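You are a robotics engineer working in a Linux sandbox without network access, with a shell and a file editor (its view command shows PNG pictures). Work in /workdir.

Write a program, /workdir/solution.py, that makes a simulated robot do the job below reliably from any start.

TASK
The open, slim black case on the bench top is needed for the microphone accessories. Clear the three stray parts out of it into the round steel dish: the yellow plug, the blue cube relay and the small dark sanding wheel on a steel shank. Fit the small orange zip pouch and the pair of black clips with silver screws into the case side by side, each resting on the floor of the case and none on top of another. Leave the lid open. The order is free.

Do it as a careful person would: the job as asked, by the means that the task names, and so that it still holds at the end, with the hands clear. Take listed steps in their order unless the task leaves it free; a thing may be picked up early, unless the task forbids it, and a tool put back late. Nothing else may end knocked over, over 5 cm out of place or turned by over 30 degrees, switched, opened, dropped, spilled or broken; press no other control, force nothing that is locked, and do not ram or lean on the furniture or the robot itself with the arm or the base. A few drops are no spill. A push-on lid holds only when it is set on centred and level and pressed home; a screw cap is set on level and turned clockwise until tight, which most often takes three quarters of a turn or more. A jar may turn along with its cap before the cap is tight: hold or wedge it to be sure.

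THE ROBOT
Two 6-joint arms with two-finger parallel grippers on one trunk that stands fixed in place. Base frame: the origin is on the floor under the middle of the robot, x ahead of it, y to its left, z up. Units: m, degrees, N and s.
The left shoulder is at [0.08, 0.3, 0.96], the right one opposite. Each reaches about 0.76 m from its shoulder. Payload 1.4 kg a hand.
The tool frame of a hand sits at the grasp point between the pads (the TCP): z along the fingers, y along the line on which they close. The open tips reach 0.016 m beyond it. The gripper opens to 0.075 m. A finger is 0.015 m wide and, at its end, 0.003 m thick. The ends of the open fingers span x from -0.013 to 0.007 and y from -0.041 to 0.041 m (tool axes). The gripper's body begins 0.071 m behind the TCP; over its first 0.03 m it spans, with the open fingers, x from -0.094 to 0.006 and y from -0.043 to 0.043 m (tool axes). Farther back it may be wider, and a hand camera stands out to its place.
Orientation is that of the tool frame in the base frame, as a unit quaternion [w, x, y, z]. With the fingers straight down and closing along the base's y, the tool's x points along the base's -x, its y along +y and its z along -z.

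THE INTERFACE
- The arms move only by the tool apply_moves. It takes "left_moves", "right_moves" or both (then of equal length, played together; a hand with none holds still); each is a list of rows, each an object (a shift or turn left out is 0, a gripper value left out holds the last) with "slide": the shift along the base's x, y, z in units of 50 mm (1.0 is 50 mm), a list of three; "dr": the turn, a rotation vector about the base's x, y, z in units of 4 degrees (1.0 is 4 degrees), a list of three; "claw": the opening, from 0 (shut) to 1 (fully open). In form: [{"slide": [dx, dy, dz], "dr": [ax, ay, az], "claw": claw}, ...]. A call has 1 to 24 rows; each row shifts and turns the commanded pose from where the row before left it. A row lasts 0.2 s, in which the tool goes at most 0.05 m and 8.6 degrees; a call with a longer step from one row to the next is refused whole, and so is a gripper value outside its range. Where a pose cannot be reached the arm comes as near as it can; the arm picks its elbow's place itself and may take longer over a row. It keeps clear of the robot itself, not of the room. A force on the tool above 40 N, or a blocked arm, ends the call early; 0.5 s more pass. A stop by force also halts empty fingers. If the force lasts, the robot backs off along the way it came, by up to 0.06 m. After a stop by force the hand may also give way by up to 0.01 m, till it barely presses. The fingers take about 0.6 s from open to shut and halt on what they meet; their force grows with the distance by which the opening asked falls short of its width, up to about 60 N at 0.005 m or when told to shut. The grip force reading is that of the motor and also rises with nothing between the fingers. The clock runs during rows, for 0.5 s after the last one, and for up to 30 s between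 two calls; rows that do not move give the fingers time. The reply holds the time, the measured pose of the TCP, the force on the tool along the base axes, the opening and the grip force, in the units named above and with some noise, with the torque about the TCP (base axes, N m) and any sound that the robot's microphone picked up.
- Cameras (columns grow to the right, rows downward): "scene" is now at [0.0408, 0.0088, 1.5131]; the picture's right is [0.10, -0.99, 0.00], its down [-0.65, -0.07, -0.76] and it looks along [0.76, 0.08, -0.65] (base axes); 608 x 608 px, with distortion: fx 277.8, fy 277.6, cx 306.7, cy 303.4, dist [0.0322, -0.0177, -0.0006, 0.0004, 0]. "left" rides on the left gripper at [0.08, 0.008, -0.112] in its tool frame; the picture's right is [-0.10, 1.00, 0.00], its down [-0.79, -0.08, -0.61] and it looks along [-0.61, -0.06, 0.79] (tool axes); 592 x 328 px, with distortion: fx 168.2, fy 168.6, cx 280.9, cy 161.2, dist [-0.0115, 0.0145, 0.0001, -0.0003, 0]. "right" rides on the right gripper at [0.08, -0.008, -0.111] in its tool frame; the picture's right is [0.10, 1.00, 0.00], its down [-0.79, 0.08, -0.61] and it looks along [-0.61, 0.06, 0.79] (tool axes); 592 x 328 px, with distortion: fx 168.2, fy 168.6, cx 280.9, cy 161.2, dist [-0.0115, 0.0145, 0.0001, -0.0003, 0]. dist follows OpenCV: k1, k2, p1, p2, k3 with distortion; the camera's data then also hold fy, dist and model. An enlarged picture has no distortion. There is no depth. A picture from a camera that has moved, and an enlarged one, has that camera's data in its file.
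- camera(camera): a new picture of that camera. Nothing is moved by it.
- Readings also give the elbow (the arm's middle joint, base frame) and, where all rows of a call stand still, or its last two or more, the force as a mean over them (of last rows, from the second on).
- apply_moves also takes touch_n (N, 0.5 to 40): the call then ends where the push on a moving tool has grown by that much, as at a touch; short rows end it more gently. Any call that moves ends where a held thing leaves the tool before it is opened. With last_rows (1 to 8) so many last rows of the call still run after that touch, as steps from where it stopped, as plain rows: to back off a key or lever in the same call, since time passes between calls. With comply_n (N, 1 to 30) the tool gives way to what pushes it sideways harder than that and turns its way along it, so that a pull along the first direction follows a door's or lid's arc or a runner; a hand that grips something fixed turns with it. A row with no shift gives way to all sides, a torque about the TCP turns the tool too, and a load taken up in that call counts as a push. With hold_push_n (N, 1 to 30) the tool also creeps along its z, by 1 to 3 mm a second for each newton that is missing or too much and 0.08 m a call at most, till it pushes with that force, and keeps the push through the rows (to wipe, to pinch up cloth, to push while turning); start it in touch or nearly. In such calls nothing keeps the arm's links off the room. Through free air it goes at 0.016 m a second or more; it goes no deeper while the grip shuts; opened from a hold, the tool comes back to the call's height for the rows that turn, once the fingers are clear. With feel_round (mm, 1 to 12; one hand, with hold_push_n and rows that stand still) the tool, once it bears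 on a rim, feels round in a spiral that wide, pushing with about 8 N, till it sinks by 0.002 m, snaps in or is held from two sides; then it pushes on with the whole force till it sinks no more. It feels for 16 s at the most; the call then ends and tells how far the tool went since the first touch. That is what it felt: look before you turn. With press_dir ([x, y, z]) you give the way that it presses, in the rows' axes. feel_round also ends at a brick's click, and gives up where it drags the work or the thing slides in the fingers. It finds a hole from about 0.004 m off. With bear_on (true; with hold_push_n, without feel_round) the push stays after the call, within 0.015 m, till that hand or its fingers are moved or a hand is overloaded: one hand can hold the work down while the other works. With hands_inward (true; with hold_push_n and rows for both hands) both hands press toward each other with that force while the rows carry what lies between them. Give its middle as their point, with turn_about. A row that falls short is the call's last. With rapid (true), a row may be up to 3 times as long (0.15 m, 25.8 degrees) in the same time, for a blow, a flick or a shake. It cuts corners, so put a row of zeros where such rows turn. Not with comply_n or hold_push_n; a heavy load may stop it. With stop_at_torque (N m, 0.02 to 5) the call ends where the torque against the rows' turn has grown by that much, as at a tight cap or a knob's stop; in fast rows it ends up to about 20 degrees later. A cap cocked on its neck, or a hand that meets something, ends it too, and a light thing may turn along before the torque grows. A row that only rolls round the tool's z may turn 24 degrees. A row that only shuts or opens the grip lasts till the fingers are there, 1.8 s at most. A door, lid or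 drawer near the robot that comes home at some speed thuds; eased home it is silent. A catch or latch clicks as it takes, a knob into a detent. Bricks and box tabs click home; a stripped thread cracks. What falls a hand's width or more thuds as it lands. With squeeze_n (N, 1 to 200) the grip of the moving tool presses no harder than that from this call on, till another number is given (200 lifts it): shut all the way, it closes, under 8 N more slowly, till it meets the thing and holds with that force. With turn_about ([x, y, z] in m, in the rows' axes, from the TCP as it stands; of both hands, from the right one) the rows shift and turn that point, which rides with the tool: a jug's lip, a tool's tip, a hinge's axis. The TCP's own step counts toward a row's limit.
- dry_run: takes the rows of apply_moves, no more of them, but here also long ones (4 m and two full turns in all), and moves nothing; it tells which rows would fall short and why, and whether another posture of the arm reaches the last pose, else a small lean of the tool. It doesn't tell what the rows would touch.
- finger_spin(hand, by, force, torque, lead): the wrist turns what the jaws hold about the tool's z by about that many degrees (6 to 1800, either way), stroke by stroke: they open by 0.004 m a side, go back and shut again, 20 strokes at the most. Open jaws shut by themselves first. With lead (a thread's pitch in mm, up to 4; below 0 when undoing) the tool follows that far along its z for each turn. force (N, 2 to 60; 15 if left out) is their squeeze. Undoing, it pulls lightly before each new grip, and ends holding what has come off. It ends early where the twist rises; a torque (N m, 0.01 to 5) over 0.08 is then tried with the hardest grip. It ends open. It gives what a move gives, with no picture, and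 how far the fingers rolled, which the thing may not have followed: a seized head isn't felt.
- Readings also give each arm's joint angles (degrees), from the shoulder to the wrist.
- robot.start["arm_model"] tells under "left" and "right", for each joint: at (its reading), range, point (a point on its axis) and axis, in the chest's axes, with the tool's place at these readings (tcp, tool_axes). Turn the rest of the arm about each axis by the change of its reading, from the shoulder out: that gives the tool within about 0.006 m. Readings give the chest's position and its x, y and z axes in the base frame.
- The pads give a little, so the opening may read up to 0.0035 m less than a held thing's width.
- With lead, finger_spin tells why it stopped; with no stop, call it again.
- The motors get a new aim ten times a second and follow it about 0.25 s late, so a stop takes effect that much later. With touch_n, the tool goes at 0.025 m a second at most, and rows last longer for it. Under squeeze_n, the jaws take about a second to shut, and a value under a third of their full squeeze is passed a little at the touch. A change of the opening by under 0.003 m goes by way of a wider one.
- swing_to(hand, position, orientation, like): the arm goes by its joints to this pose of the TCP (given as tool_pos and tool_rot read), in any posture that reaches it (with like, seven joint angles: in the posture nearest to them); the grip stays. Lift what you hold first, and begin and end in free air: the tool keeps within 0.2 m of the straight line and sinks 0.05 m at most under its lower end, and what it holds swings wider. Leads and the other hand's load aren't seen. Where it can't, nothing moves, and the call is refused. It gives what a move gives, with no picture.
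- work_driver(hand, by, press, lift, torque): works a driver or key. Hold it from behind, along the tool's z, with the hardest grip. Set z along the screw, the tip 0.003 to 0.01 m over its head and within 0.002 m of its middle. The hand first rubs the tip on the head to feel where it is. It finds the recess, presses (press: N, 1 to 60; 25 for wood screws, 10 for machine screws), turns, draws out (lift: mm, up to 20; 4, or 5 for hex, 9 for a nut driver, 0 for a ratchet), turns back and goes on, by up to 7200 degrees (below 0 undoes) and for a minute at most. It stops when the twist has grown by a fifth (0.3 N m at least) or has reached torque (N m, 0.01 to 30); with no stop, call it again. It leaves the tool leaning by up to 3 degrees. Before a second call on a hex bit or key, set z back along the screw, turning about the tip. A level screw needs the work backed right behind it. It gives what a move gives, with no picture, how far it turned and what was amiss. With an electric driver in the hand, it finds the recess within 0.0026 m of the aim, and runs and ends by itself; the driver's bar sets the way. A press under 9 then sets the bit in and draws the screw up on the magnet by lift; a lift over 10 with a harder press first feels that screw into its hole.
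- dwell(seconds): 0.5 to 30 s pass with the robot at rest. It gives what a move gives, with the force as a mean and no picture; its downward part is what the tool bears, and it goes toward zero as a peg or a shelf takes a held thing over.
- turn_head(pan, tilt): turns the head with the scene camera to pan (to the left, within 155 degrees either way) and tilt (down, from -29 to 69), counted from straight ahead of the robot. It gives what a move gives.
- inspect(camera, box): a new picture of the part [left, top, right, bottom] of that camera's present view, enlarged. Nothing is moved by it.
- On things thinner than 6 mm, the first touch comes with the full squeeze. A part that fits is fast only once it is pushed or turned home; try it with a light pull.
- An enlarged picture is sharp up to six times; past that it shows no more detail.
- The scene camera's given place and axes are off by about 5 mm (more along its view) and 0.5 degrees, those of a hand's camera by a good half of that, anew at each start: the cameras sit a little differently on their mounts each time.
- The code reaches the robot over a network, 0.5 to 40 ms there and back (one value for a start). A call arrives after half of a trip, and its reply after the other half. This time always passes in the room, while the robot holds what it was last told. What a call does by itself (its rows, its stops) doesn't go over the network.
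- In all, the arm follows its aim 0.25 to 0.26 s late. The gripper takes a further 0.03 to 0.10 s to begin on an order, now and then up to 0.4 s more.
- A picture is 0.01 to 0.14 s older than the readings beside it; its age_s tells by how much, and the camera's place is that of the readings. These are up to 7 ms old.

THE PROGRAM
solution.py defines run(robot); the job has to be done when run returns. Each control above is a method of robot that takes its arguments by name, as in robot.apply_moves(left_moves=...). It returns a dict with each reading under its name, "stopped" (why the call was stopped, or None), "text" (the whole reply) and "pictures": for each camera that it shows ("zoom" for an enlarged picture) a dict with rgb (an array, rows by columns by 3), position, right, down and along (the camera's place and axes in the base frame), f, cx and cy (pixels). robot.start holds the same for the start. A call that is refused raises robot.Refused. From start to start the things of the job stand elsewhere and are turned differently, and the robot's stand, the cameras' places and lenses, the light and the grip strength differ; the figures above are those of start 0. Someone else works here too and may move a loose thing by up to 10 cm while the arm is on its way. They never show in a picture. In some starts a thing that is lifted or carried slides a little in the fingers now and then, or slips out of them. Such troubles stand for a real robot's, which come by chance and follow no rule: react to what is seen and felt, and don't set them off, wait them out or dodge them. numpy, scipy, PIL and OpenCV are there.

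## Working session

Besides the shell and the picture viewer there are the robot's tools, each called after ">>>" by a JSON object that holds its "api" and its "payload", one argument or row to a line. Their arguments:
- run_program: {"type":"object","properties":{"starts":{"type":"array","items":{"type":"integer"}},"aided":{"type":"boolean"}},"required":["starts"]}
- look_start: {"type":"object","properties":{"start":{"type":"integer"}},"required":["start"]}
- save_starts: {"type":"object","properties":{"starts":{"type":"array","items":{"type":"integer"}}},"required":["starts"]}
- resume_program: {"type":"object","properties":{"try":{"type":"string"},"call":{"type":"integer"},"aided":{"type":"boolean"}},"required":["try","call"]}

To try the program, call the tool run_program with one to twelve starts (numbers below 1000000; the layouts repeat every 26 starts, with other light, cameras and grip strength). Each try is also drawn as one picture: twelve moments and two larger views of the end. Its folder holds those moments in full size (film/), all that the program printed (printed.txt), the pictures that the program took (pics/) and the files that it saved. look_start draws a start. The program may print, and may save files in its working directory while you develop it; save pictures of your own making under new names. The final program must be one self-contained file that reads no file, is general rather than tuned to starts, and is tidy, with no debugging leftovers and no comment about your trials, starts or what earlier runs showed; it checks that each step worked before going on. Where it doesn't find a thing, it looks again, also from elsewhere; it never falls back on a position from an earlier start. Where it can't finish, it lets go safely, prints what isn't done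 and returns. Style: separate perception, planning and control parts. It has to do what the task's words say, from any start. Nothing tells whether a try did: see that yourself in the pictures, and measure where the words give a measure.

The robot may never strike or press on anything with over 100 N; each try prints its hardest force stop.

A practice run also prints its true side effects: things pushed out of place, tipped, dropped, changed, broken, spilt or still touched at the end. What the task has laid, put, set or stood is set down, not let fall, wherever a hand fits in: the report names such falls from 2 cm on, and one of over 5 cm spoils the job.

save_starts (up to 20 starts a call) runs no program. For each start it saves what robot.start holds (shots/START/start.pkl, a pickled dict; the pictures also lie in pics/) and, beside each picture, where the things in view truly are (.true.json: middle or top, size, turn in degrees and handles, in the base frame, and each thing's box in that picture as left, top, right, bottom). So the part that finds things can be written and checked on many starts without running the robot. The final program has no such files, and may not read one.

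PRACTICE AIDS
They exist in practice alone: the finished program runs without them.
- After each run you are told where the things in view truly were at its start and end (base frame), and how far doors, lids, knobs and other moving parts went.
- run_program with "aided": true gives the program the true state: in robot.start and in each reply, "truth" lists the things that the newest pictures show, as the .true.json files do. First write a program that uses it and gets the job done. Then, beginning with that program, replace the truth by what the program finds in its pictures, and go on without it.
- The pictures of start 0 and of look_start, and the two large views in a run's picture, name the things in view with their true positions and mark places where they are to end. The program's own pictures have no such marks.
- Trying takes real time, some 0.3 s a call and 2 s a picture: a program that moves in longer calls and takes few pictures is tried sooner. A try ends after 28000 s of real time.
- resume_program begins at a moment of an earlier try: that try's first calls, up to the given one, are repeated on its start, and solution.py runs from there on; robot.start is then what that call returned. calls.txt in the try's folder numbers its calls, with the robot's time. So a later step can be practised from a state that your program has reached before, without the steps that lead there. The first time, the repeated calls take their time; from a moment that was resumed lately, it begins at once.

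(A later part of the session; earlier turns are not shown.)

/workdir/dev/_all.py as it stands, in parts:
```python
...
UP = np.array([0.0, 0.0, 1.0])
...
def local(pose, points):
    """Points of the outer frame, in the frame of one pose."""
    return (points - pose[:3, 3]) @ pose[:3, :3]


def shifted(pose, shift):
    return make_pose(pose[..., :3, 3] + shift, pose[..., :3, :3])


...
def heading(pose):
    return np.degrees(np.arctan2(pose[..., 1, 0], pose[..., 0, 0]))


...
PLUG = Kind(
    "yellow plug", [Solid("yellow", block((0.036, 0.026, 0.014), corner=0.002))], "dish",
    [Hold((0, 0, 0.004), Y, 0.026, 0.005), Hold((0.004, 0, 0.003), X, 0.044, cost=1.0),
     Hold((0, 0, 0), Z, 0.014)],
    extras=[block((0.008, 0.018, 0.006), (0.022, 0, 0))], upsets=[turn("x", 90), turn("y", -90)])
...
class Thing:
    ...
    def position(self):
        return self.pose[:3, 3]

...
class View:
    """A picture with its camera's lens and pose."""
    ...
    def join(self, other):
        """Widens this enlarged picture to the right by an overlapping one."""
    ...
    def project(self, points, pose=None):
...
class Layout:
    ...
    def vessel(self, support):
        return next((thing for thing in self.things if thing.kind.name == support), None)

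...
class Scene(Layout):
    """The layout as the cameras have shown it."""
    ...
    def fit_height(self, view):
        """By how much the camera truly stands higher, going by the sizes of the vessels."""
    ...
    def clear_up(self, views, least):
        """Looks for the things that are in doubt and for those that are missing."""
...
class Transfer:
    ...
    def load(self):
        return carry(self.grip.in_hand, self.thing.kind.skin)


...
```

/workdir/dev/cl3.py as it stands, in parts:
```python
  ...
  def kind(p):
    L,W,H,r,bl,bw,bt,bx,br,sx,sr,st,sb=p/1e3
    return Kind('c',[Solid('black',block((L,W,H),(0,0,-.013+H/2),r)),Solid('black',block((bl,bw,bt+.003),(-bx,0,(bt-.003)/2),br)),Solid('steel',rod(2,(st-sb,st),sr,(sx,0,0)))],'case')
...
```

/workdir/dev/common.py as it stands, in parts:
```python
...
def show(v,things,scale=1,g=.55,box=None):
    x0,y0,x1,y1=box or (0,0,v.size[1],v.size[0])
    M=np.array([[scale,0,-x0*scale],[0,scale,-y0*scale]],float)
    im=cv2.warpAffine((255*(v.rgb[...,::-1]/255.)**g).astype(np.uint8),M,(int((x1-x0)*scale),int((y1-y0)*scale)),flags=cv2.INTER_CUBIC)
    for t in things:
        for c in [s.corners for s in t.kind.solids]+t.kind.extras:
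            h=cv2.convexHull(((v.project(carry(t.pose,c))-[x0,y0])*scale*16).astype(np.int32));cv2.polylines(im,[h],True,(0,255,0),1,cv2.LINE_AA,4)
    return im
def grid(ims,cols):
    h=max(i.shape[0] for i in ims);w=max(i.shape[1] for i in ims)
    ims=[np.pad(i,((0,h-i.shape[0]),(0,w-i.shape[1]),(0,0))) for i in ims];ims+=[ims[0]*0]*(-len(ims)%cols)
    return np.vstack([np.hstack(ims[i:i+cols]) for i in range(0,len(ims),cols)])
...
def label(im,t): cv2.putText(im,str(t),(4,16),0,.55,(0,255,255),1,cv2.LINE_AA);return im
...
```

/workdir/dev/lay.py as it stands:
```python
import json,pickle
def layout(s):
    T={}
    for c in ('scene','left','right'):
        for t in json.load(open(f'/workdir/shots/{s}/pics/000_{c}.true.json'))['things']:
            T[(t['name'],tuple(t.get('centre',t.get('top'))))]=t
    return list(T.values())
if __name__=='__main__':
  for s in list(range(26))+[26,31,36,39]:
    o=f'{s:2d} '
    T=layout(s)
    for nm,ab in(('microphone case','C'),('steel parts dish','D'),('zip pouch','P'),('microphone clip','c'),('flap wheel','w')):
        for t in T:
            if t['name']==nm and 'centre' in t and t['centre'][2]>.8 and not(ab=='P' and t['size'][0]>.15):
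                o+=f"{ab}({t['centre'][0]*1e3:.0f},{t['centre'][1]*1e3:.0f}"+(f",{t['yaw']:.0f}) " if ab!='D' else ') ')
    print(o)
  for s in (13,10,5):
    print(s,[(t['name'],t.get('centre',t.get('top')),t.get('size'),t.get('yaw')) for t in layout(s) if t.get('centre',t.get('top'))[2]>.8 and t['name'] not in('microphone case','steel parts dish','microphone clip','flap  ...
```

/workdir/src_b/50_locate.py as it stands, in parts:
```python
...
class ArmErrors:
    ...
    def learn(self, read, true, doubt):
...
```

```bash
cd /workdir/dev; cat common.py | head -70; cat > s2615.py <<'E'
from common import *
R='/workdir/runs/025_start2615'
calls=[l.split() for l in open(R+'/calls.txt')]
pc=[c for c in calls if c[3] in('inspect','camera')]
fs=sorted(f for f in glob.glob(R+'/pics/*.png') if '000_' not in f)
print(len(pc),len(fs))
M={int(c[0]):f for c,f in zip(pc,fs)}
if __name__=='__main__':
    ims=[]
    for n in map(int,sys.argv[1:]):
        im=cv2.imread(M[n]); s=480/im.shape[1]; im=cv2.resize(im,None,fx=s,fy=s,interpolation=cv2.INTER_AREA)
        im=(255*(im/255.)**0.6).astype(np.uint8)
        c=np.zeros((400,480,3),np.uint8); h=min(400,im.shape[0]); c[:h]=im[-h:]
        ims.append(label(c,f'{n} {M[n][-13:-4]}'))
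    cv2.imwrite('/workdir/v/a.png',grid(ims,4))
E
python3 s2615.py 158 178 195 222 223 240 269 275 276 280 286 299 309 329 348 377
```

```text
import glob,pickle,sys,time,os
_src=''.join(open(f).read() for f in sorted(glob.glob('/workdir/src/*.py')))+open('/workdir/dev/hook.py').read()
open('/workdir/dev/_all.py','w').write(_src)
exec(compile(_src,'/workdir/dev/_all.py','exec'))
np.set_printoptions(suppress=True,linewidth=220,precision=2)
NAMES={'flap wheel':WHEEL,'steel parts dish':DISH,'relay':RELAY,'power connector':PLUG,'zip pouch':POUCH,'microphone case':CASE,'microphone clip':CLIP}
def truth_things(tr):
    o=[]
    for t in tr:
        k=NAMES.get(t['name'])
        if k is None or 'centre' not in t or t['centre'][2]<0.8 or (k is POUCH and t['size'][0]>0.15): continue
        p=np.array(t['centre'])-BENCH_ORIGIN
        if k in(CASE,DISH): p[2]=0
        o.append(Thing(k,make_pose(p,turn('z',t['yaw']))))
    return o
def load5(s):
    L=pickle.load(open(f'/workdir/runs/005_start{s}/log.pkl','rb'))
    Zs=[r for n,k,r in L if n=='inspect' and k['camera']=='scene']
    v=View(Zs[0]['pictures']['zoom']);v.join(View(Zs[1]['pictures']['zoom']))
    tr=L[0][2]['truth']
    return L,v,truth_things(tr)
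S5=[3,5,10,11,12,13,15,20,21,22,24,25]
def show(v,things,scale=1,g=.55,box=None):
    x0,y0,x1,y1=box or (0,0,v.size[1],v.size[0])
    M=np.array([[scale,0,-x0*scale],[0,scale,-y0*scale]],float)
    im=cv2.warpAffine((255*(v.rgb[...,::-1]/255.)**g).astype(np.uint8),M,(int((x1-x0)*scale),int((y1-y0)*scale)),flags=cv2.INTER_CUBIC)
    for t in things:
        for c in [s.corners for s in t.kind.solids]+t.kind.extras:
            h=cv2.convexHull(((v.project(carry(t.pose,c))-[x0,y0])*scale*16).astype(np.int32));cv2.polylines(im,[h],True,(0,255,0),1,cv2.LINE_AA,4)
    return im
def grid(ims,cols):
    h=max(i.shape[0] for i in ims);w=max(i.shape[1] for i in ims)
    ims=[np.pad(i,((0,h-i.shape[0]),(0,w-i.shape[1]),(0,0))) for i in ims];ims+=[ims[0]*0]*(-len(ims)%cols)
    return np.vstack([np.hstack(ims[i:i+cols]) for i in range(0,len(ims),cols)])
sys.path.insert(0,'/workdir/dev')
from lay import layout
class FakeClutter:
    def __init__(s,dy): s.dy=dy
    def known(s,P): return np.ones(P.shape[:-1],bool) if s.c is None else local(s.c,P)[...,1]<.128
    def distance(s,P):
        Q=P;P=P*[1,1,0]-[0,s.dy,0]
        return slab_distance(np.minimum(np.minimum(box_distance(P,(.718,.56,0),(.132,.195,1)),box_distance(P,(.86,-.115,0),(.11,.135,1))),box_distance(P,(.565,.56,0),(.021,.1,1))),Q[...,2]-np.interp(Q[...,0],*Clutter.HEIGHTS))
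def ideal(s):
    Lo=layout(s%26);T=truth_things(Lo);S=Scene()
    c=[t for t in T if t.kind is CASE][0];S.things=[c,[t for t in T if t.kind is DISH][0]]
    S.things+=[Thing(k,c.pose@make_pose((x,-.025,.014+z)),'case') for k,x,z in((RELAY,.01,.013),(WHEEL,.077,.011),(PLUG,-.045,.007))]+sorted([t for t in T if t.kind in(POUCH,CLIP)],key=lambda t:t.kind is CLIP)
    S.clutter=FakeClutter([t['centre'][1] for t in Lo if t['name']=='borescope case right catch'][0]-.488);S.clutter.c=c.pose.copy() if abs(heading(c.pose))<45 else None;return S

KINDS={k.name:k for k in NAMES.values()}|{'black case':CASE,'steel dish':DISH}
def unplain(x): return Thing(KINDS[x[0]],x[1],x[2],x[3])
def loadlog(run): return pickle.load(open(sorted(glob.glob(f'/workdir/runs/{run}/log.pkl' if '_' in run else f'/workdir/runs/*_start{run}/log.pkl'))[-1],'rb'))
def replay(run):
    """yields (call index, what, views, things, truth)"""
    L=loadlog(run);m=re.search(r'LIFT (\S+)',open(f'/workdir/runs/{run}/notes.txt').read());lift=float(m.group(1))/1e3 if m else 0;i=-1;zs=[];scene=[];vs=[];truth=None
    for n,k,r in L:
        if n!='keep':
            i+=1
            if n=='inspect' and k['camera']=='scene': zs.append(r['pictures']['zoom'])
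            elif n=='inspect': pic=r['pictures']['zoom']
            elif n=='camera': pic=r['pictures'][k['camera']]
        elif k[0] in('head','hand'):
            if k[0]=='head': v=View(zs[-2]);v.join(View(zs[-1]));v.pose=shifted(v.pose,lift*UP)
            else: v=View(pic);v.pose=k[1]
            v.hidden=np.unpackbits(k[-1])[:v.size[0]*v.size[1]].reshape(v.size)>0;vs=vs[-1:]+[v];yield i,k[0],vs,scene
        elif k[0]=='scene': scene=[unplain(x) for x in k[1:]];yield i,'scene',vs,scene
        elif k[0]=='check':
            sc=[unplain(x) for x in k[2:]]
            for t in sc: t.target=k[1] is not None and np.allclose(t.pose,k[1][1])
            yield i,'check',vs,sc
def label(im,t): cv2.putText(im,str(t),(4,16),0,.55,(0,255,255),1,cv2.LINE_AA);return im
140 140
```

View /workdir/v/a.png

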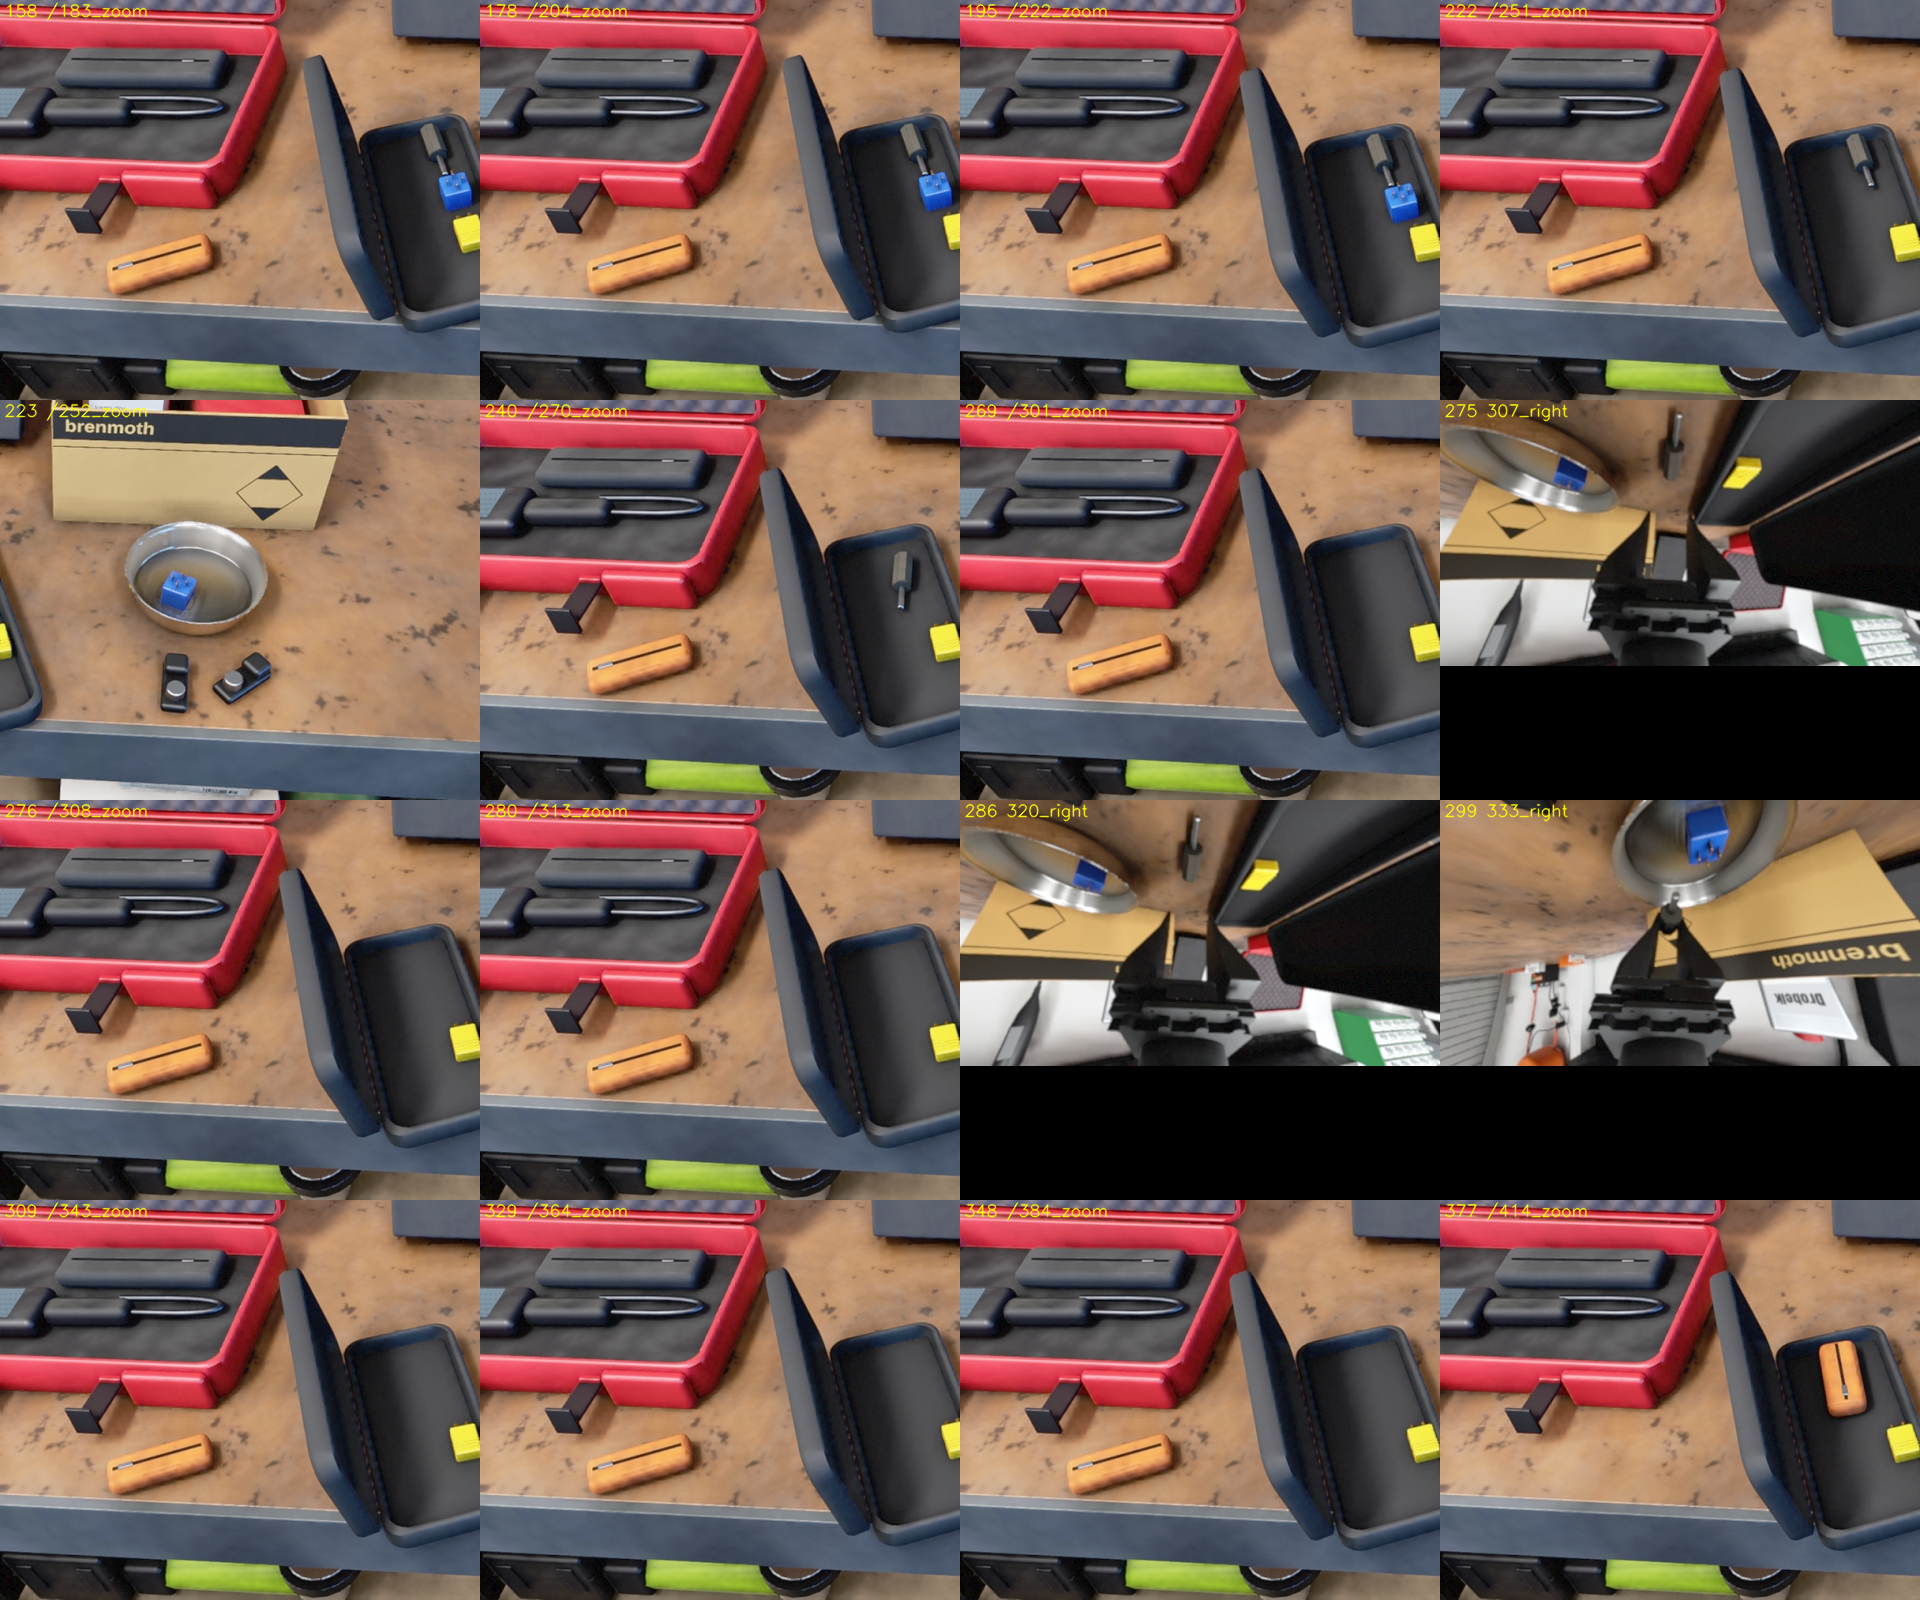

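```bash
cd /workdir/dev; cat > s2.py <<'E'
from s2615 import *
import json
def pic(n):
    j=json.load(open(M[n][:-4]+'.json')); j['rgb']=cv2.imread(M[n])[...,::-1].copy(); return j
def head(n):
    v=View(pic(n)); v.join(View(pic(n+1))); return v
if __name__=='__main__':
    print({k:v for k,v in pic(158).items() if k!='rgb'})
    ims=[]
    for n in (138,158,178,195,202,222,230,240,246,309,316,329,335,348):
        v=head(n); c=v.project(np.array([[.59,.12,0.02]]))[0]
        ims.append(label(show(v,[],1.2,box=(c[0]-150,c[1]-170,c[0]+150,c[1]+150)),n))
    for n in (229,245,315,334):
        im=cv2.imread(M[n]); ims.append(label((255*(im[:,110:470]/255.)**.6).astype(np.uint8),n))
    cv2.imwrite('/workdir/v/a.png',grid(ims,5))
E
python3 s2.py; grep -n "PLUG = " -A12 ../src/20_shapes.py; grep -n "class Hold" -A16 ../src/20_shapes.py
```

```text
140 140
{'position': [0.0352, 0.0043, 1.5023], 'right': [0.0522, -0.9986, 0.0], 'down': [-0.7413, -0.0388, -0.67], 'along': [0.6691, 0.035, -0.7424], 'f': 1018.2, 'cx': 669.3, 'cy': 346.9, 'age_s': 0.051}
114:PLUG = Kind(
115-    "yellow plug", [Solid("yellow", block((0.036, 0.026, 0.014), corner=0.002))], "dish",
116-    [Hold((0, 0, 0.004), Y, 0.026, 0.005), Hold((0.004, 0, 0.003), X, 0.044, cost=1.0),
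117-     Hold((0, 0, 0), Z, 0.014)],
118-    extras=[block((0.008, 0.018, 0.006), (0.022, 0, 0))], upsets=[turn("x", 90), turn("y", -90)])
119-RELAY = Kind(
120-    "blue relay", [Solid("blue", block((0.028, 0.028, 0.026), corner=0.002))], "dish",
121-    [Hold((0, 0, 0), X, 0.028), Hold((0, 0, 0), Y, 0.028)],
122-    extras=[block((0.02, 0.018, 0.009), (0, 0, 0.0175))], symmetry=90)
123-WHEEL = Kind(
124-    "sanding wheel", [Solid("grit", rod(0, (-0.007, 0.037), 0.0107, sides=12)),
125-                      Solid("steel", rod(0, (-0.037, -0.007), 0.003, sides=8))], "dish",
126-    [Hold((0.013, 0, 0), Y, 0.022, 0.008, leeway=2.0),
46:class Hold:
47-    """A way to take a thing: at this point, across this axis, where it is this wide."""
48-    point: tuple
49-    across: tuple
50-    width: float
51-    play: float = 0.0     # so far to either side it may be taken as well
52-    cost: float = 0.0
53-    leeway: float = 1.0   # how readily it comes square in fingers that close askew
54-    floor: float = 0.0    # the fingertips stay this far above its support
55-    bite: float = 0.02    # and go at most this far beyond the point
56-
57-
58-@dataclass(eq=False)
59-class Kind:
60-    """The shape of a thing, about its own origin, and how it is handled."""
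61-    name: str
62-    solids: list                                 # what the cameras are to find
```

View /workdir/v/a.png

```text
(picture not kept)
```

```bash
cd /workdir; cat src/20_shapes.py src/60_room.py
```

```text
# ======================================================================================
# The shapes of the things
# ======================================================================================

class Solid:
    """A convex piece of one material."""

    def __init__(self, material, corners):
        hull = ConvexHull(corners)
        self.material = material
        self.corners = np.asarray(corners, float)[hull.vertices]
        self.faces = np.unique(hull.equations.round(6), axis=0)

    def hit(self, eye, rays):
        """How far along each ray the solid begins; infinite where the ray misses it."""
        slope = rays @ self.faces[:, :3].T + 1e-12
        reach = -(self.faces[:, :3] @ eye + self.faces[:, 3]) / slope
        enter = np.where(slope < 0, reach, 0.0).max(axis=1)
        leave = np.where(slope > 0, reach, np.inf).min(axis=1)
        return np.where(enter < leave, enter, np.inf)


def block(size, centre=(0, 0, 0), corner=0.0, top=None, bottom=None):
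    """Corners of a box with rounded upright edges and rounded top and bottom edges."""
    half, points = np.array(size) / 2, []
    for side, radius in ((1, top), (-1, bottom)):
        radius = corner if radius is None else radius
        for sx, sy, around, over in combinations((-1, 1), (-1, 1), np.radians([0, 30, 60, 90]),
                                                 np.radians([0, 45, 90])):
            out = corner - radius * (1 - np.cos(over))
            points.append([sx * (half[0] - corner + out * np.cos(around)),
                           sy * (half[1] - corner + out * np.sin(around)),
                           side * (half[2] - radius * (1 - np.sin(over)))])
    return np.unique(np.round(points, 6), axis=0) + centre


def rod(axis, ends, radii, centre=(0, 0, 0), sides=16):
    """Corners of a round or many-sided rod along the axis 0, 1 or 2."""
    around = (np.arange(sides) + 0.5) * 2 * np.pi / sides
    rings = [np.stack([np.full(sides, end), r * np.cos(around), r * np.sin(around)], axis=1)
             for end, r in zip(ends, np.broadcast_to(radii, 2))]
    return np.roll(np.vstack(rings), axis, axis=1) + centre


@dataclass(frozen=True)
class Hold:
    """A way to take a thing: at this point, across this axis, where it is this wide."""
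    point: tuple
    across: tuple
    width: float
    play: float = 0.0     # so far to either side it may be taken as well
    cost: float = 0.0
    leeway: float = 1.0   # how readily it comes square in fingers that close askew
    floor: float = 0.0    # the fingertips stay this far above its support
    bite: float = 0.02    # and go at most this far beyond the point


@dataclass(eq=False)
class Kind:
    """The shape of a thing, about its own origin, and how it is handled."""
    name: str
    solids: list                                 # what the cameras are to find
    goal: str = ""                               # the support on which it has to end
    holds: list = field(default_factory=list)
    extras: list = field(default_factory=list)   # small pieces that only take up room
    upsets: list = field(default_factory=list)   # how it may lie other than upright
    symmetry: int = 360                          # it looks alike after this turn
    rounding: float = 0.002                      # the radius of its edges
    lid: np.ndarray = None                       # the pose of its lid, if it has one
    lid_angle: int = 0

    @property
    def rests(self):
        return [np.eye(3)] + self.upsets

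    @cached_property
    def corners(self):
        return np.vstack([solid.corners for solid in self.solids] + self.extras)

    @cached_property
    def radius(self):
        return length(self.corners[:, :2]).max()

    @cached_property
    def boxes(self):
        """Centre, half size and edge radius of a box around each piece."""
        pieces = [solid.corners for solid in self.solids] + self.extras
        halves = [np.ptp(piece, axis=0) / 2 for piece in pieces]
        return [(piece.min(axis=0) + half, half, min(self.rounding, half.min()))
                for piece, half in zip(pieces, halves)]

    @cached_property
    def skin(self):
        """Points around the top and the bottom of each piece, to tell what it would run into."""
        points = []
        for centre, half, edge in self.boxes:
            grid = combinations(*[np.linspace(-1, 1, int(h / 0.005) + 2) for h in half[:2]], (-1, 1))
            points.append(centre + (half - 0.2 * edge) * grid[np.abs(grid[:, :2]).max(axis=1) == 1])
        return np.vstack(points)

    @cached_property
    def outline(self):
        """Points around it as seen from above."""
        ring = self.corners[ConvexHull(self.corners[:, :2]).vertices] * [1, 1, 0]
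        return np.vstack([np.linspace(a, b, int(length(b - a) / 0.01) + 1, endpoint=False)
                          for a, b in zip(ring, np.roll(ring, -1, axis=0))])

    def depth(self, rotation):
        """How far the lowest point lies under the origin at these rotations."""
        return -(rotation[..., 2, :] @ self.corners.T).min(axis=-1)


X, Y, Z = (1, 0, 0), (0, 1, 0), (0, 0, 1)
PLUG = Kind(
    "yellow plug", [Solid("yellow", block((0.036, 0.026, 0.014), corner=0.002))], "dish",
    [Hold((0, 0, 0.004), Y, 0.026, 0.005), Hold((0.004, 0, 0.003), X, 0.044, cost=1.0),
     Hold((0, 0, 0), Z, 0.014)],
    extras=[block((0.008, 0.018, 0.006), (0.022, 0, 0))], upsets=[turn("x", 90), turn("y", -90)])
RELAY = Kind(
    "blue relay", [Solid("blue", block((0.028, 0.028, 0.026), corner=0.002))], "dish",
    [Hold((0, 0, 0), X, 0.028), Hold((0, 0, 0), Y, 0.028)],
    extras=[block((0.02, 0.018, 0.009), (0, 0, 0.0175))], symmetry=90)
WHEEL = Kind(
    "sanding wheel", [Solid("grit", rod(0, (-0.007, 0.037), 0.0107, sides=12)),
                      Solid("steel", rod(0, (-0.037, -0.007), 0.003, sides=8))], "dish",
    [Hold((0.013, 0, 0), Y, 0.022, 0.008, leeway=2.0),
     Hold((0.015, 0, 0), X, 0.044, cost=5.0, leeway=0.6, bite=-0.0035)], rounding=0.009)
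POUCH = Kind(
    "orange pouch", [Solid("orange", block((0.1, 0.04, 0.022), corner=0.009))], "case",
    [Hold((0, 0, 0), Y, 0.04, 0.012), Hold((0, 0, 0), Z, 0.022, 0.012, bite=-0.002)],
    upsets=[turn("x", 90)], symmetry=180, rounding=0.008)
CLIP = Kind(
    "black clip", [Solid("black", block((0.06, 0.026, 0.012), (0, 0, -0.007), 0.0045)),
                   Solid("black", block((0.021, 0.0226, 0.015), (-0.0173, 0, 0.0047), 0.0042)),
                   Solid("steel", rod(2, (0.008, 0.01), 0.0086, (0.0147, 0, 0)))], "case",
    [Hold((-0.002, 0, -0.002), Y, 0.026, 0.01), Hold((-0.017, 0, 0), Z, 0.026, bite=0.005),
     Hold((0, 0, -0.003), X, 0.06, cost=3.0)],
    extras=[rod(2, (-0.001, 0.008), 0.0086, (0.0147, 0, 0))],
    upsets=[turn("x", 90), turn("x", -90), turn("x", 180)])

CASE_SIZE = np.array([0.27, 0.125, 0.03])
LID_SIZE = np.array([0.27, 0.125, 0.026])
CASE_CORNER = 0.022
CASE_WALL = 0.009
CASE_FLOOR = 0.014


@cache
def open_case(angle):
    """The case with its lid open by so many degrees. It is held by a wall or by the lid."""
    lid = (make_pose((0, CASE_SIZE[1] / 2, CASE_SIZE[2] + 0.0005), turn("x", -angle))
           @ make_pose((0, -CASE_SIZE[1] / 2, 0.0135)))
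    x, y = (CASE_SIZE[:2] - CASE_WALL) / 2
    holds = [Hold(point, across, CASE_WALL, play, leeway=0.6, floor=CASE_FLOOR)
             for point, across, play in (((x, 0, 0.026), X, 0.02), ((-x, 0, 0.026), X, 0.02),
                                         ((0, -y, 0.026), Y, 0.04))]
    holds += [Hold(tuple(point), tuple(lid[:3, 2]), LID_SIZE[2], cost=3.0, leeway=0.5)
              for point in carry(lid, combinations(np.linspace(-0.08, 0.08, 5), [-0.052], [0]))]
    base = block(CASE_SIZE, (0, 0, CASE_SIZE[2] / 2), CASE_CORNER, 0.003, 0.007)
    cover = carry(lid, block(LID_SIZE, corner=CASE_CORNER, top=0.013, bottom=0.003))
    return Kind("case", [Solid("black", base), Solid("black", cover)], holds=holds, lid=lid,
                lid_angle=angle)


CASE = open_case(100)

DISH_RIM, DISH_FOOT, DISH_HEIGHT, DISH_FLOOR = 0.0746, 0.062, 0.042, 0.017
DISH = Kind("dish", [
    Solid("sheet", rod(2, (DISH_HEIGHT - 0.001, DISH_HEIGHT), DISH_RIM, sides=40))], symmetry=1)

VESSELS = ("case", "dish")
WANTED = {CASE: 1, DISH: 1, PLUG: 1, RELAY: 1, WHEEL: 1, POUCH: 1, CLIP: 2}
LEVEL = {"bench": 0.0, "case": CASE_FLOOR, "dish": DISH_FLOOR}
FLOOR_GIVE = 0.008  # to fingers and loads, which may touch them, floors count as this much lower


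@dataclass(eq=False)
class Thing:
    """One thing, where it lies and what it lies on."""
    kind: Kind
    pose: np.ndarray
    support: str = "bench"  # a floor, or "rim" for any place on a wall or on another thing
    score: float = 0.0      # how well it fits a picture; 0 while it is only expected here
    moves: int = 0          # how often it has been laid down

    @property
    def position(self):
        return self.pose[:3, 3]

    @property
    def rest(self):
        """Its rotation if it were laid on a level floor."""
        return levelled(self.pose[:3, :3])

    @property
    def roll(self):
        """How far it has rolled over about its length: 0, 90, -90 or 180 degrees."""
        return round(np.degrees(np.arctan2(*map(round, self.rest[2, 1:]))))

    @property
    def level(self):
        """The height of what it lies on."""
        return self.position[2] - self.kind.depth(self.rest)

    def flat_on(self, support):
        """The thing as it would settle on this floor."""
        position = self.position + (LEVEL[support] - self.level) * UP
        return replace(self, pose=make_pose(position, self.rest), support=support)


def past_the_wall(kind, points):
    """How far points in the frame of a vessel lie outward of the inner face of its wall."""
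    x, y, z = np.moveaxis(points, -1, 0)
    if kind is DISH:
        return np.hypot(x, y) - np.interp(z, (DISH_FLOOR, DISH_HEIGHT), (DISH_FOOT, DISH_RIM - 0.005))
    half = CASE_SIZE / 2 - CASE_CORNER
    return slab_distance(np.abs(x) - half[0], np.abs(y) - half[1]) - CASE_CORNER + CASE_WALL


def body_distance(thing, points, give=FLOOR_GIVE):
    """Signed distance of points from a thing."""
    points = local(thing.pose, points)
    z = points[..., 2]
    if thing.kind.name == "case":
        past = past_the_wall(thing.kind, points)
        pieces = [slab_distance(np.maximum(past - CASE_WALL, -past), z - CASE_SIZE[2]),
                  slab_distance(past - CASE_WALL, z - CASE_FLOOR + give),
                  box_distance(local(thing.kind.lid, points), (0, 0, 0), LID_SIZE / 2)]
    elif thing.kind is DISH:
        past, outside = past_the_wall(DISH, points), length(points[..., :2]) - DISH_RIM
        pieces = [slab_distance(np.maximum(outside, -past), z - DISH_HEIGHT),
                  slab_distance(outside, z - DISH_FLOOR + give)]
    else:
        pieces = [box_distance(points, centre, half - edge) - edge
                  for centre, half, edge in thing.kind.boxes]
    return np.min(pieces, axis=0)


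# ======================================================================================
# Planning: free room and ways through it
# ======================================================================================

SAG = 0.008  # a moving arm may hang this far under its way


@dataclass
class Room(Layout):
    """A layout, as it is or as it will be, that a hand has to keep clear of."""
    mishaps: list = field(default_factory=list)  # poses of the tool in which a step has failed

    AMPLE = 0.04  # greater distances are not told apart

    def without(self, *things):
        return replace(self, things=[t for t in self.things if t not in things])

    def adding(self, *things):
        return replace(self, things=self.things + list(things))

    def with_case_at(self, pose):
        shift = pose @ inverse(self.vessel("case").pose)
        return replace(self, things=[
            replace(t, pose=shift @ t.pose) if "case" in (t.kind.name, t.support) else t
            for t in self.things])

    def distance(self, points, give=FLOOR_GIVE):
        give = np.broadcast_to(give, points.shape[:-1])
        distance = np.minimum(slab_distance(BENCH_EDGE - 0.02 - points[..., 0], points[..., 2] + give),
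                              self.clutter.distance(points))
        for thing in self.things:
            near = length(points - thing.position) < length(thing.kind.corners).max() + 0.07
            distance[near] = np.minimum(distance[near], body_distance(thing, points[near], give[near]))
        return np.minimum(distance, self.AMPLE + LINK_RADIUS)

    def sideways_distance(self, points):
        return np.minimum(self.distance(points, give=1.0), self.AMPLE)

    def mishaps_near(self, poses):
        return sum((np.abs(poses - pose) < [0.2, 0.2, 0.2, 0.012]).all(axis=(1, 2))
                   for pose in self.mishaps)


@dataclass
class Mover:
    """An arm as the planner sees it: where it stands, how open it is and what it holds."""
    side: str
    stand: np.ndarray
    opening: float = FULL_OPENING
    load: np.ndarray = field(default_factory=lambda: np.zeros((0, 3)))

    def joints(self, poses):
        return arm_joints(self.side, inverse(self.stand) @ poses)

    def poses(self, joints):
        return self.stand @ arm_chain(self.side, joints)[0]

    def slack(self, poses):
        """Degrees left to the nearest joint limit; below zero where a pose is out of reach."""
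        joints = self.joints(poses)
        return np.minimum(joints - JOINT_LOW, JOINT_HIGH - joints).min(axis=-1)

    def clearance(self, room, poses, stride=1):
        """The room around the arm at each pose; with a stride, a quicker bound from above."""
        centres, radii = (values[::-stride] for values in hand_balls(self.opening))
        links = link_balls(self.side, self.joints(poses))[..., ::stride, :]
        points = np.concatenate([carry(poses, np.vstack([centres, self.load])),
                                 carry(self.stand, links)], axis=-2)
        radii = np.concatenate([radii, np.zeros(len(self.load)), [LINK_RADIUS] * links.shape[-2]])
        distance = room.distance(points, np.where(radii < 0.002, FLOOR_GIVE, 0.0))
        return np.minimum((distance - radii).min(axis=-1), room.AMPLE)

    def leg(self, start, end):
        """Poses on a straight line, turned as the joints would turn the tool between its ends."""
        first, last = self.joints(start), self.joints(end)
        count = int(max(length(end[:3, 3] - start[:3, 3]) / 0.01, np.abs(last - first).max() / 3)) + 2
        return make_pose(np.linspace(start[:3, 3], end[:3, 3], count),
                         self.poses(np.linspace(first, last, count))[:, :3, :3])

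    def drawn_back(self, pose, up, back):
        """The pose raised and drawn toward the shoulder, at least as far as the reach needs."""
        inward = (FEET[self.side] - pose[:3, 3]) * [1, 1, 0]
        poses = shifted(pose, up * UP + np.outer(back + np.arange(0, 0.2, 0.005),
                                                 inward / length(inward)))
        return poses[np.argmax(self.slack(poses) > min(self.slack(pose), 2.0) - 1)]

    def stepping_stones(self, start, end):
        """Poses above both ends of a way and scattered between them."""
        rng = np.random.default_rng(0)
        raised = np.array([[self.drawn_back(pose, up, back) for pose in (start, end)] for up, back
                           in combinations((0.01, 0.025, 0.05, 0.09, 0.14, 0.18), (0, 0.04, 0.1))])
        first, last = np.moveaxis(self.joints(rng.choice(raised, 1200)), 1, 0)
        part = rng.uniform(-0.2, 1.2, (len(first), 1)).clip(0, 1)
        spread = rng.uniform(0.2, 2.2, part.shape) * [8, 10, 15, 15, 15, 20]
        joints = rng.normal(first + part * (last - first), spread)
        scattered = self.poses(joints.clip(JOINT_LOW, JOINT_HIGH))
        return np.concatenate([*raised, scattered[np.abs(scattered[:, 2, 3] - 0.17) < 0.12]])

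    def way(self, room, start, end):
        """Poses on a clear way from start to end, or None. A load stays low and over the bench."""
        def clear(poses):
            needed = np.minimum(0.011 + 0.06 * (poses[:, 2, 3] - 0.08).clip(0, 0.15), np.min(
                [end_room - 0.002 + 0.2 * length(poses[:, :3, 3] - pose[:3, 3])
                 for end_room, pose in zip(end_rooms, (start, end))], axis=0))
            return ((poses[:, 0, 3] > nearest) & (self.slack(poses) > least_slack)
                    & (self.clearance(room, shifted(poses, -SAG * UP)) > needed))

        end_rooms = self.clearance(room, shifted(np.array([start, end]), -SAG * UP))
        nearest = min(start[0, 3], end[0, 3], BENCH_EDGE + 0.04 if len(self.load) else 0.25) - 0.005
        least_slack = min(self.slack(start), 0.0) - 3
        if clear(self.leg(start, end)).all():
            return self.leg(start, end)
        stones = self.stepping_stones(start, end)
        stones = np.concatenate([[start, end], stones[clear(stones)][:200]])
        places = np.hstack([stones[:, :3, 3], 0.001 * self.joints(stones)])
        route = find_route(length(places[:, None] - places), 3 * bool(len(self.load)) * places[:, 2],
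                           cache(lambda a, b: clear(self.leg(stones[a], stones[b])).all()))
        return route and np.concatenate([self.leg(*ends) for ends in itertools.pairwise(stones[route])])


def find_route(spans, tolls, is_free):
    """The numbers of the stops on a route from stop 0 to stop 1, or None. Routes are grown from
    both ends until they meet."""
    trees = {0: [0]}, {1: [1]}
    for stop in range(2, len(spans)):
        for tree in trees:
            nearest = min(tree, key=spans[stop].item)
            if is_free(nearest, stop):
                tree[stop] = tree[nearest] + [stop]
        if all(stop in tree for tree in trees):
            return shortened(trees[0][stop] + trees[1][stop][-2::-1], spans, tolls, is_free)
    return None


def shortened(route, spans, tolls, is_free):
    """The route without needless stops and with cheaper ones in the place of the others."""
    short = [route[0]]
    while short[-1] != route[-1]:
        ahead = route[route.index(short[-1]) + 1:]
        short.append(next((stop for stop in ahead[::-1] if is_free(short[-1], stop)), ahead[0]))
    for k in range(1, len(short) - 1):
        before, after = short[k - 1], short[k + 1]
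        efforts = spans[before] + spans[after] + tolls
        cheaper = np.argsort(efforts)[:(efforts < efforts[short[k]]).sum()]
        short[k] = next((stop for stop in cheaper[::len(cheaper) // 30 + 1]
                         if is_free(before, stop) and is_free(stop, after)), short[k])
    return short
```

```bash
cd /workdir/dev; grep -n "stand" ../src/80_control.py ../src/50_locate.py | head; sed -n 1,45p ../src/25_arm.py; cat plan2.py | head -50; cat > s3.py <<'E'
from s2 import *
out={}
for n in (158,195,309,329,348):
    v=head(n); S=Scene(); t=time.time()
    S.clear_up([v],Scene.SURE)
    if n==158: lift=S.fit_height(v); print('lift',lift)
    v=head(n); v.pose=shifted(v.pose,lift*UP); S=Scene(); S.clear_up([v],Scene.SURE); S.clutter.learn(v,S.things)
    c=S.vessel('case')
    print(n,round(time.time()-t,1),[(t.kind.name,(t.position*1e3).round().tolist(),round(heading(t.pose))) for t in S.things])
    p=[t for t in S.things if t.kind is PLUG][0]; print('   plug local',local(c.pose,p.position[None])*1e3)
    out[n]=([(t.kind.name,t.pose,t.support,t.score) for t in S.things],S.clutter.__dict__)
pickle.dump(out,open('s2615.pkl','wb'))
E
python3 s3.py; nproc
```

```text
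../src/80_control.py:21:        self.lift = 0.0  # so much higher over the bench does it stand than it is said to
../src/80_control.py:65:        return Mover(self.side, self.errors.stand(), self.opening)
../src/80_control.py:199:        joints = carry(mover.stand, arm_chain(self.side, mover.joints(self.pose))[1])
../src/50_locate.py:137:    def stand(self):
../src/50_locate.py:138:        """The pose that takes the arm as it is read to where it truly stands."""
# ======================================================================================
# The shape of an arm
# ======================================================================================

FEET = {"left": np.array([0.06, 0.3, 0.12]), "right": np.array([0.06, -0.3, 0.12])}
LINKS = (0.02, 0.264, 0.2523, 0.074)
WRIST_TO_TCP = np.array([0.044, 0.0, 0.1664])
JOINT_LOW = np.array([-80.0, 2.0, 26.0, -65.0, -80.0, -114.0])
JOINT_HIGH = np.array([80.0, 150.0, 140.0, 93.0, 80.0, 114.0])
LINK_RADIUS = 0.05
FULL_OPENING = 0.075
TIP = 0.016
FINGER_BACK = 0.007
FINGER = np.array([  # along the tool's z: the slanted edge's x and the thickness
    (0.016, -0.007, 0.003), (0.008, -0.013, 0.004), (0.0, -0.019, 0.0055),
    (-0.01, -0.028, 0.008), (-0.02, -0.038, 0.011), (-0.03, -0.048, 0.0145),
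    (-0.045, -0.067, 0.02), (-0.06, -0.094, 0.025)])
FINGER_OUTLINE = np.array([  # a fingertip as the hand's camera sees it
    (7, 11, -20), (7, 7.2, -10), (7, 5.5, 0), (7, 2.6, 16), (7, 0, 16), (-4.2, 0, 16),
    (-17.8, 0, 0)]) / 1000


def arm_chain(side, joints):
    """The tool's pose, and a point on each joint's axis with that axis, at these angles."""
    swing, raise_, elbow, nod, wave, roll = np.moveaxis(joints, -1, 0)
    plane = turn("z", swing)
    points = [np.broadcast_to(FEET[side], plane.shape[:-1])]
    for size, slope in zip(LINKS, (0 * swing, raise_, raise_ - elbow, raise_ - elbow - nod)):
        link = plane @ turn("y", -slope)
        points.append(points[-1] + size * link[..., 0])
    tool = link @ turn("z", -wave) @ turn("y", 90) @ turn("z", roll)
    axes = [plane[..., 2], -plane[..., 1], plane[..., 1], plane[..., 1], -link[..., 2],
            tool[..., 2]]
    return (make_pose(points[-1] + tool @ WRIST_TO_TCP, tool),
            np.stack(points + points[-1:], axis=-2), np.stack(axes, axis=-2))


def arm_joints(side, poses):
    """The joint angles for these tool poses; out of reach, the elbow comes out straight."""
    foot, upper, fore, neck = LINKS
    x, y, z = np.moveaxis(poses[..., :3, 3] - poses[..., :3, :3] @ WRIST_TO_TCP - FEET[side], -1, 0)
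    swing = np.arctan2(y, x)
    tool = turn("z", -np.degrees(swing)) @ poses[..., :3, :3]
    slope = np.arctan2(tool[..., 0, 2], -tool[..., 2, 2]) - np.pi / 2
    out, up = np.hypot(x, y) - foot - neck * np.cos(slope), z - neck * np.sin(slope)
from common import *
rng=np.random.default_rng(0)
s=int(sys.argv[1]);S=ideal(s);R=Room(S.things,S.clutter);P=Planner([Mover(k,make_pose()) for k in FEET],R,rng)
c=R.vessel('case');most = carry(c.pose, CASE.solids[0].corners)[:, 0].min() - BENCH_EDGE - 0.018
pose=shifted(c.pose,[-most,0,0]);print(pose[:2,3],heading(pose))
for m in P.movers:
    t=plan_slide(m,R.without(*R.parts('bench')),pose);print('slide',t and (desc(t),t.grip.hold.point))
L=R.with_case_at(pose);print(P.stray_costs(L))
L=L.without(*L.parts())
for th in R.parts('bench')[:2]:
    pl=P.bench_places(R.adding(*path_of_case(R,pose)),th,400);print(th.kind.name,len(pl.poses),np.histogram(pl.poses[:,1,3],np.arange(-.3,.51,.1))[0])
    for k in range(0,len(pl.poses),max(1,len(pl.poses)//8)):
        t2=Thing(th.kind,pl.poses[k]);t0=time.time();t=P.transfer_to(L.adding(t2),t2,P.goal_places(L,t2));print('  ',t2.position[:2],round(heading(t2.pose)),t and desc(t),round(time.time()-t0,1))
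140 140
2
Traceback (most recent call last):
  File "/workdir/dev/s3.py", line 5, in <module>
    S.clear_up([v],Scene.SURE)
    ~~~~~~~~~~^^^^^^^^^^^^^^^^
  File "/workdir/dev/_all.py", line 1028, in clear_up
    fit = self.best_far(views, kind)
  File "/workdir/dev/_all.py", line 1010, in best_far
    return max((self.search(view, *what, **where) for view in views), key=lambda fit: fit.score)
  File "/workdir/dev/_all.py", line 1010, in <genexpr>
    return max((self.search(view, *what, **where) for view in views), key=lambda fit: fit.score)
                ~~~~~~~~~~~^^^^^^^^^^^^^^^^^^^^^^
  File "/workdir/dev/_all.py", line 946, in search
    finder = self.finder(view, support, known)
  File "/workdir/dev/_all.py", line 915, in finder
    hidden = view.hidden | grown(view.cover_of(*[t for t in self.parts() if t is not target]), 3)
             ~~~~~~~~~~~~^~~~~~~~~~~~~~~~~~~~~~~~~~~~~~~~~~~~~~~~~~~~~~~~~~~~~~~~~~~~~~~~~~~~~~~~
TypeError: unsupported operand type(s) for |: 'NoneType' and 'bool'
```

```bash
cd /workdir/dev; sed -n 14,45p ../src/80_control.py; sed -i 's/v.join(View(pic(n+1))); return v/v.join(View(pic(n+1))); v.hidden=np.zeros(v.size,bool); return v/' s2.py; time python3 s3.py
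```

```text
class Head:
    """The scene camera, which looks at the bench from one fixed pose."""

    def __init__(self, robot):
        self.robot = robot
        robot.turn_head(pan=3, tilt=48)
        self.lens = View(robot.start["pictures"]["scene"])
        self.lift = 0.0  # so much higher over the bench does it stand than it is said to

    def look(self, arms=()):
        """An enlarged view of the bench, in which these arms count as hiding what they cover."""
        tiles = []
        for left in (-0.66, -0.07):
            box = np.array([[left, -0.34], [left + 0.6, 0.26]]) * self.lens.focal + self.lens.centre
            reply = self.robot.inspect(camera="scene", box=box.ravel().astype(int).tolist())
            tiles.append(View(reply["pictures"]["zoom"]))
        view = tiles[0]
        view.join(tiles[1])
        view.pose = shifted(view.pose, self.lift * UP)
        view.hidden = ((view.on_level(view.all_rays)[..., 0] < BENCH_EDGE)
                       | view.cover(*[piece for arm in arms for piece in arm.bulk()]))
        keep("head", np.packbits(view.hidden))  #dev
        return view


class Arm:
    """One arm with its gripper and camera. It is told true poses and makes up for its errors."""

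    def __init__(self, robot, side):
        self.robot, self.side, self.reply = robot, side, robot.start
        self.command = read_pose(robot.start, side)
        self.given_mount = inverse(self.command) @ View(robot.start["pictures"][side]).pose
140 140
lift -0.002999999999999999
158 37.9 [('case', [584.0, 131.0, 0.0], 20), ('dish', [635.0, -112.0, 0.0], 0), ('yellow plug', [553.0, 92.0, 21.0], -159), ('blue relay', [604.0, 112.0, 27.0], 22), ('sanding wheel', [665.0, 140.0, 24.0], 21), ('orange pouch', [505.0, 399.0, 11.0], 116), ('black clip', [517.0, -154.0, 13.0], 128), ('black clip', [507.0, -87.0, 13.0], 175)]
   plug local [[-42.32 -26.31  21.  ]]
195 48.6 [('case', [567.0, 142.0, 0.0], 21), ('dish', [635.0, -112.0, 0.0], 0), ('yellow plug', [541.0, 95.0, 21.0], 17), ('blue relay', [588.0, 124.0, 27.0], 23), ('sanding wheel', [648.0, 153.0, 24.0], 22), ('orange pouch', [505.0, 399.0, 11.0], 115), ('black clip', [517.0, -154.0, 13.0], 128), ('black clip', [507.0, -87.0, 13.0], 175)]
   plug local [[-41.07 -34.89  21.  ]]
309 39.8 [('case', [567.0, 143.0, 0.0], 21), ('dish', [635.0, -112.0, 0.0], 0), ('yellow plug', [541.0, 95.0, 21.0], 17), ('blue relay', [613.0, -93.0, 30.0], -25), ('sanding wheel', [631.0, -132.0, 27.0], -36), ('orange pouch', [505.0, 399.0, 11.0], 115), ('black clip', [517.0, -154.0, 13.0], 128), ('black clip', [507.0, -87.0, 13.0], 175)]
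   plug local [[-41.02 -35.38  21.  ]]
329 36.9 [('case', [569.0, 135.0, 0.0], 22), ('dish', [635.0, -111.0, 0.0], 0), ('yellow plug', [546.0, 83.0, 21.0], 19), ('blue relay', [614.0, -93.0, 30.0], -25), ('sanding wheel', [631.0, -132.0, 27.0], -35), ('orange pouch', [505.0, 399.0, 11.0], 116), ('black clip', [517.0, -154.0, 13.0], 129), ('black clip', [507.0, -87.0, 13.0], 175)]
   plug local [[-40.75 -40.17  21.  ]]
348 36.9 [('case', [564.0, 150.0, 0.0], 22), ('dish', [635.0, -112.0, 0.0], 0), ('yellow plug', [540.0, 97.0, 21.0], -160), ('blue relay', [614.0, -93.0, 30.0], 65), ('sanding wheel', [631.0, -132.0, 27.0], -36), ('orange pouch', [505.0, 399.0, 11.0], 115), ('black clip', [517.0, -154.0, 13.0], 129), ('black clip', [507.0, -87.0, 13.0], 175)]
   plug local [[-41.04 -40.3   21.  ]]
real	3m20.748s
user	3m17.785s
sys	0m0.333s
```

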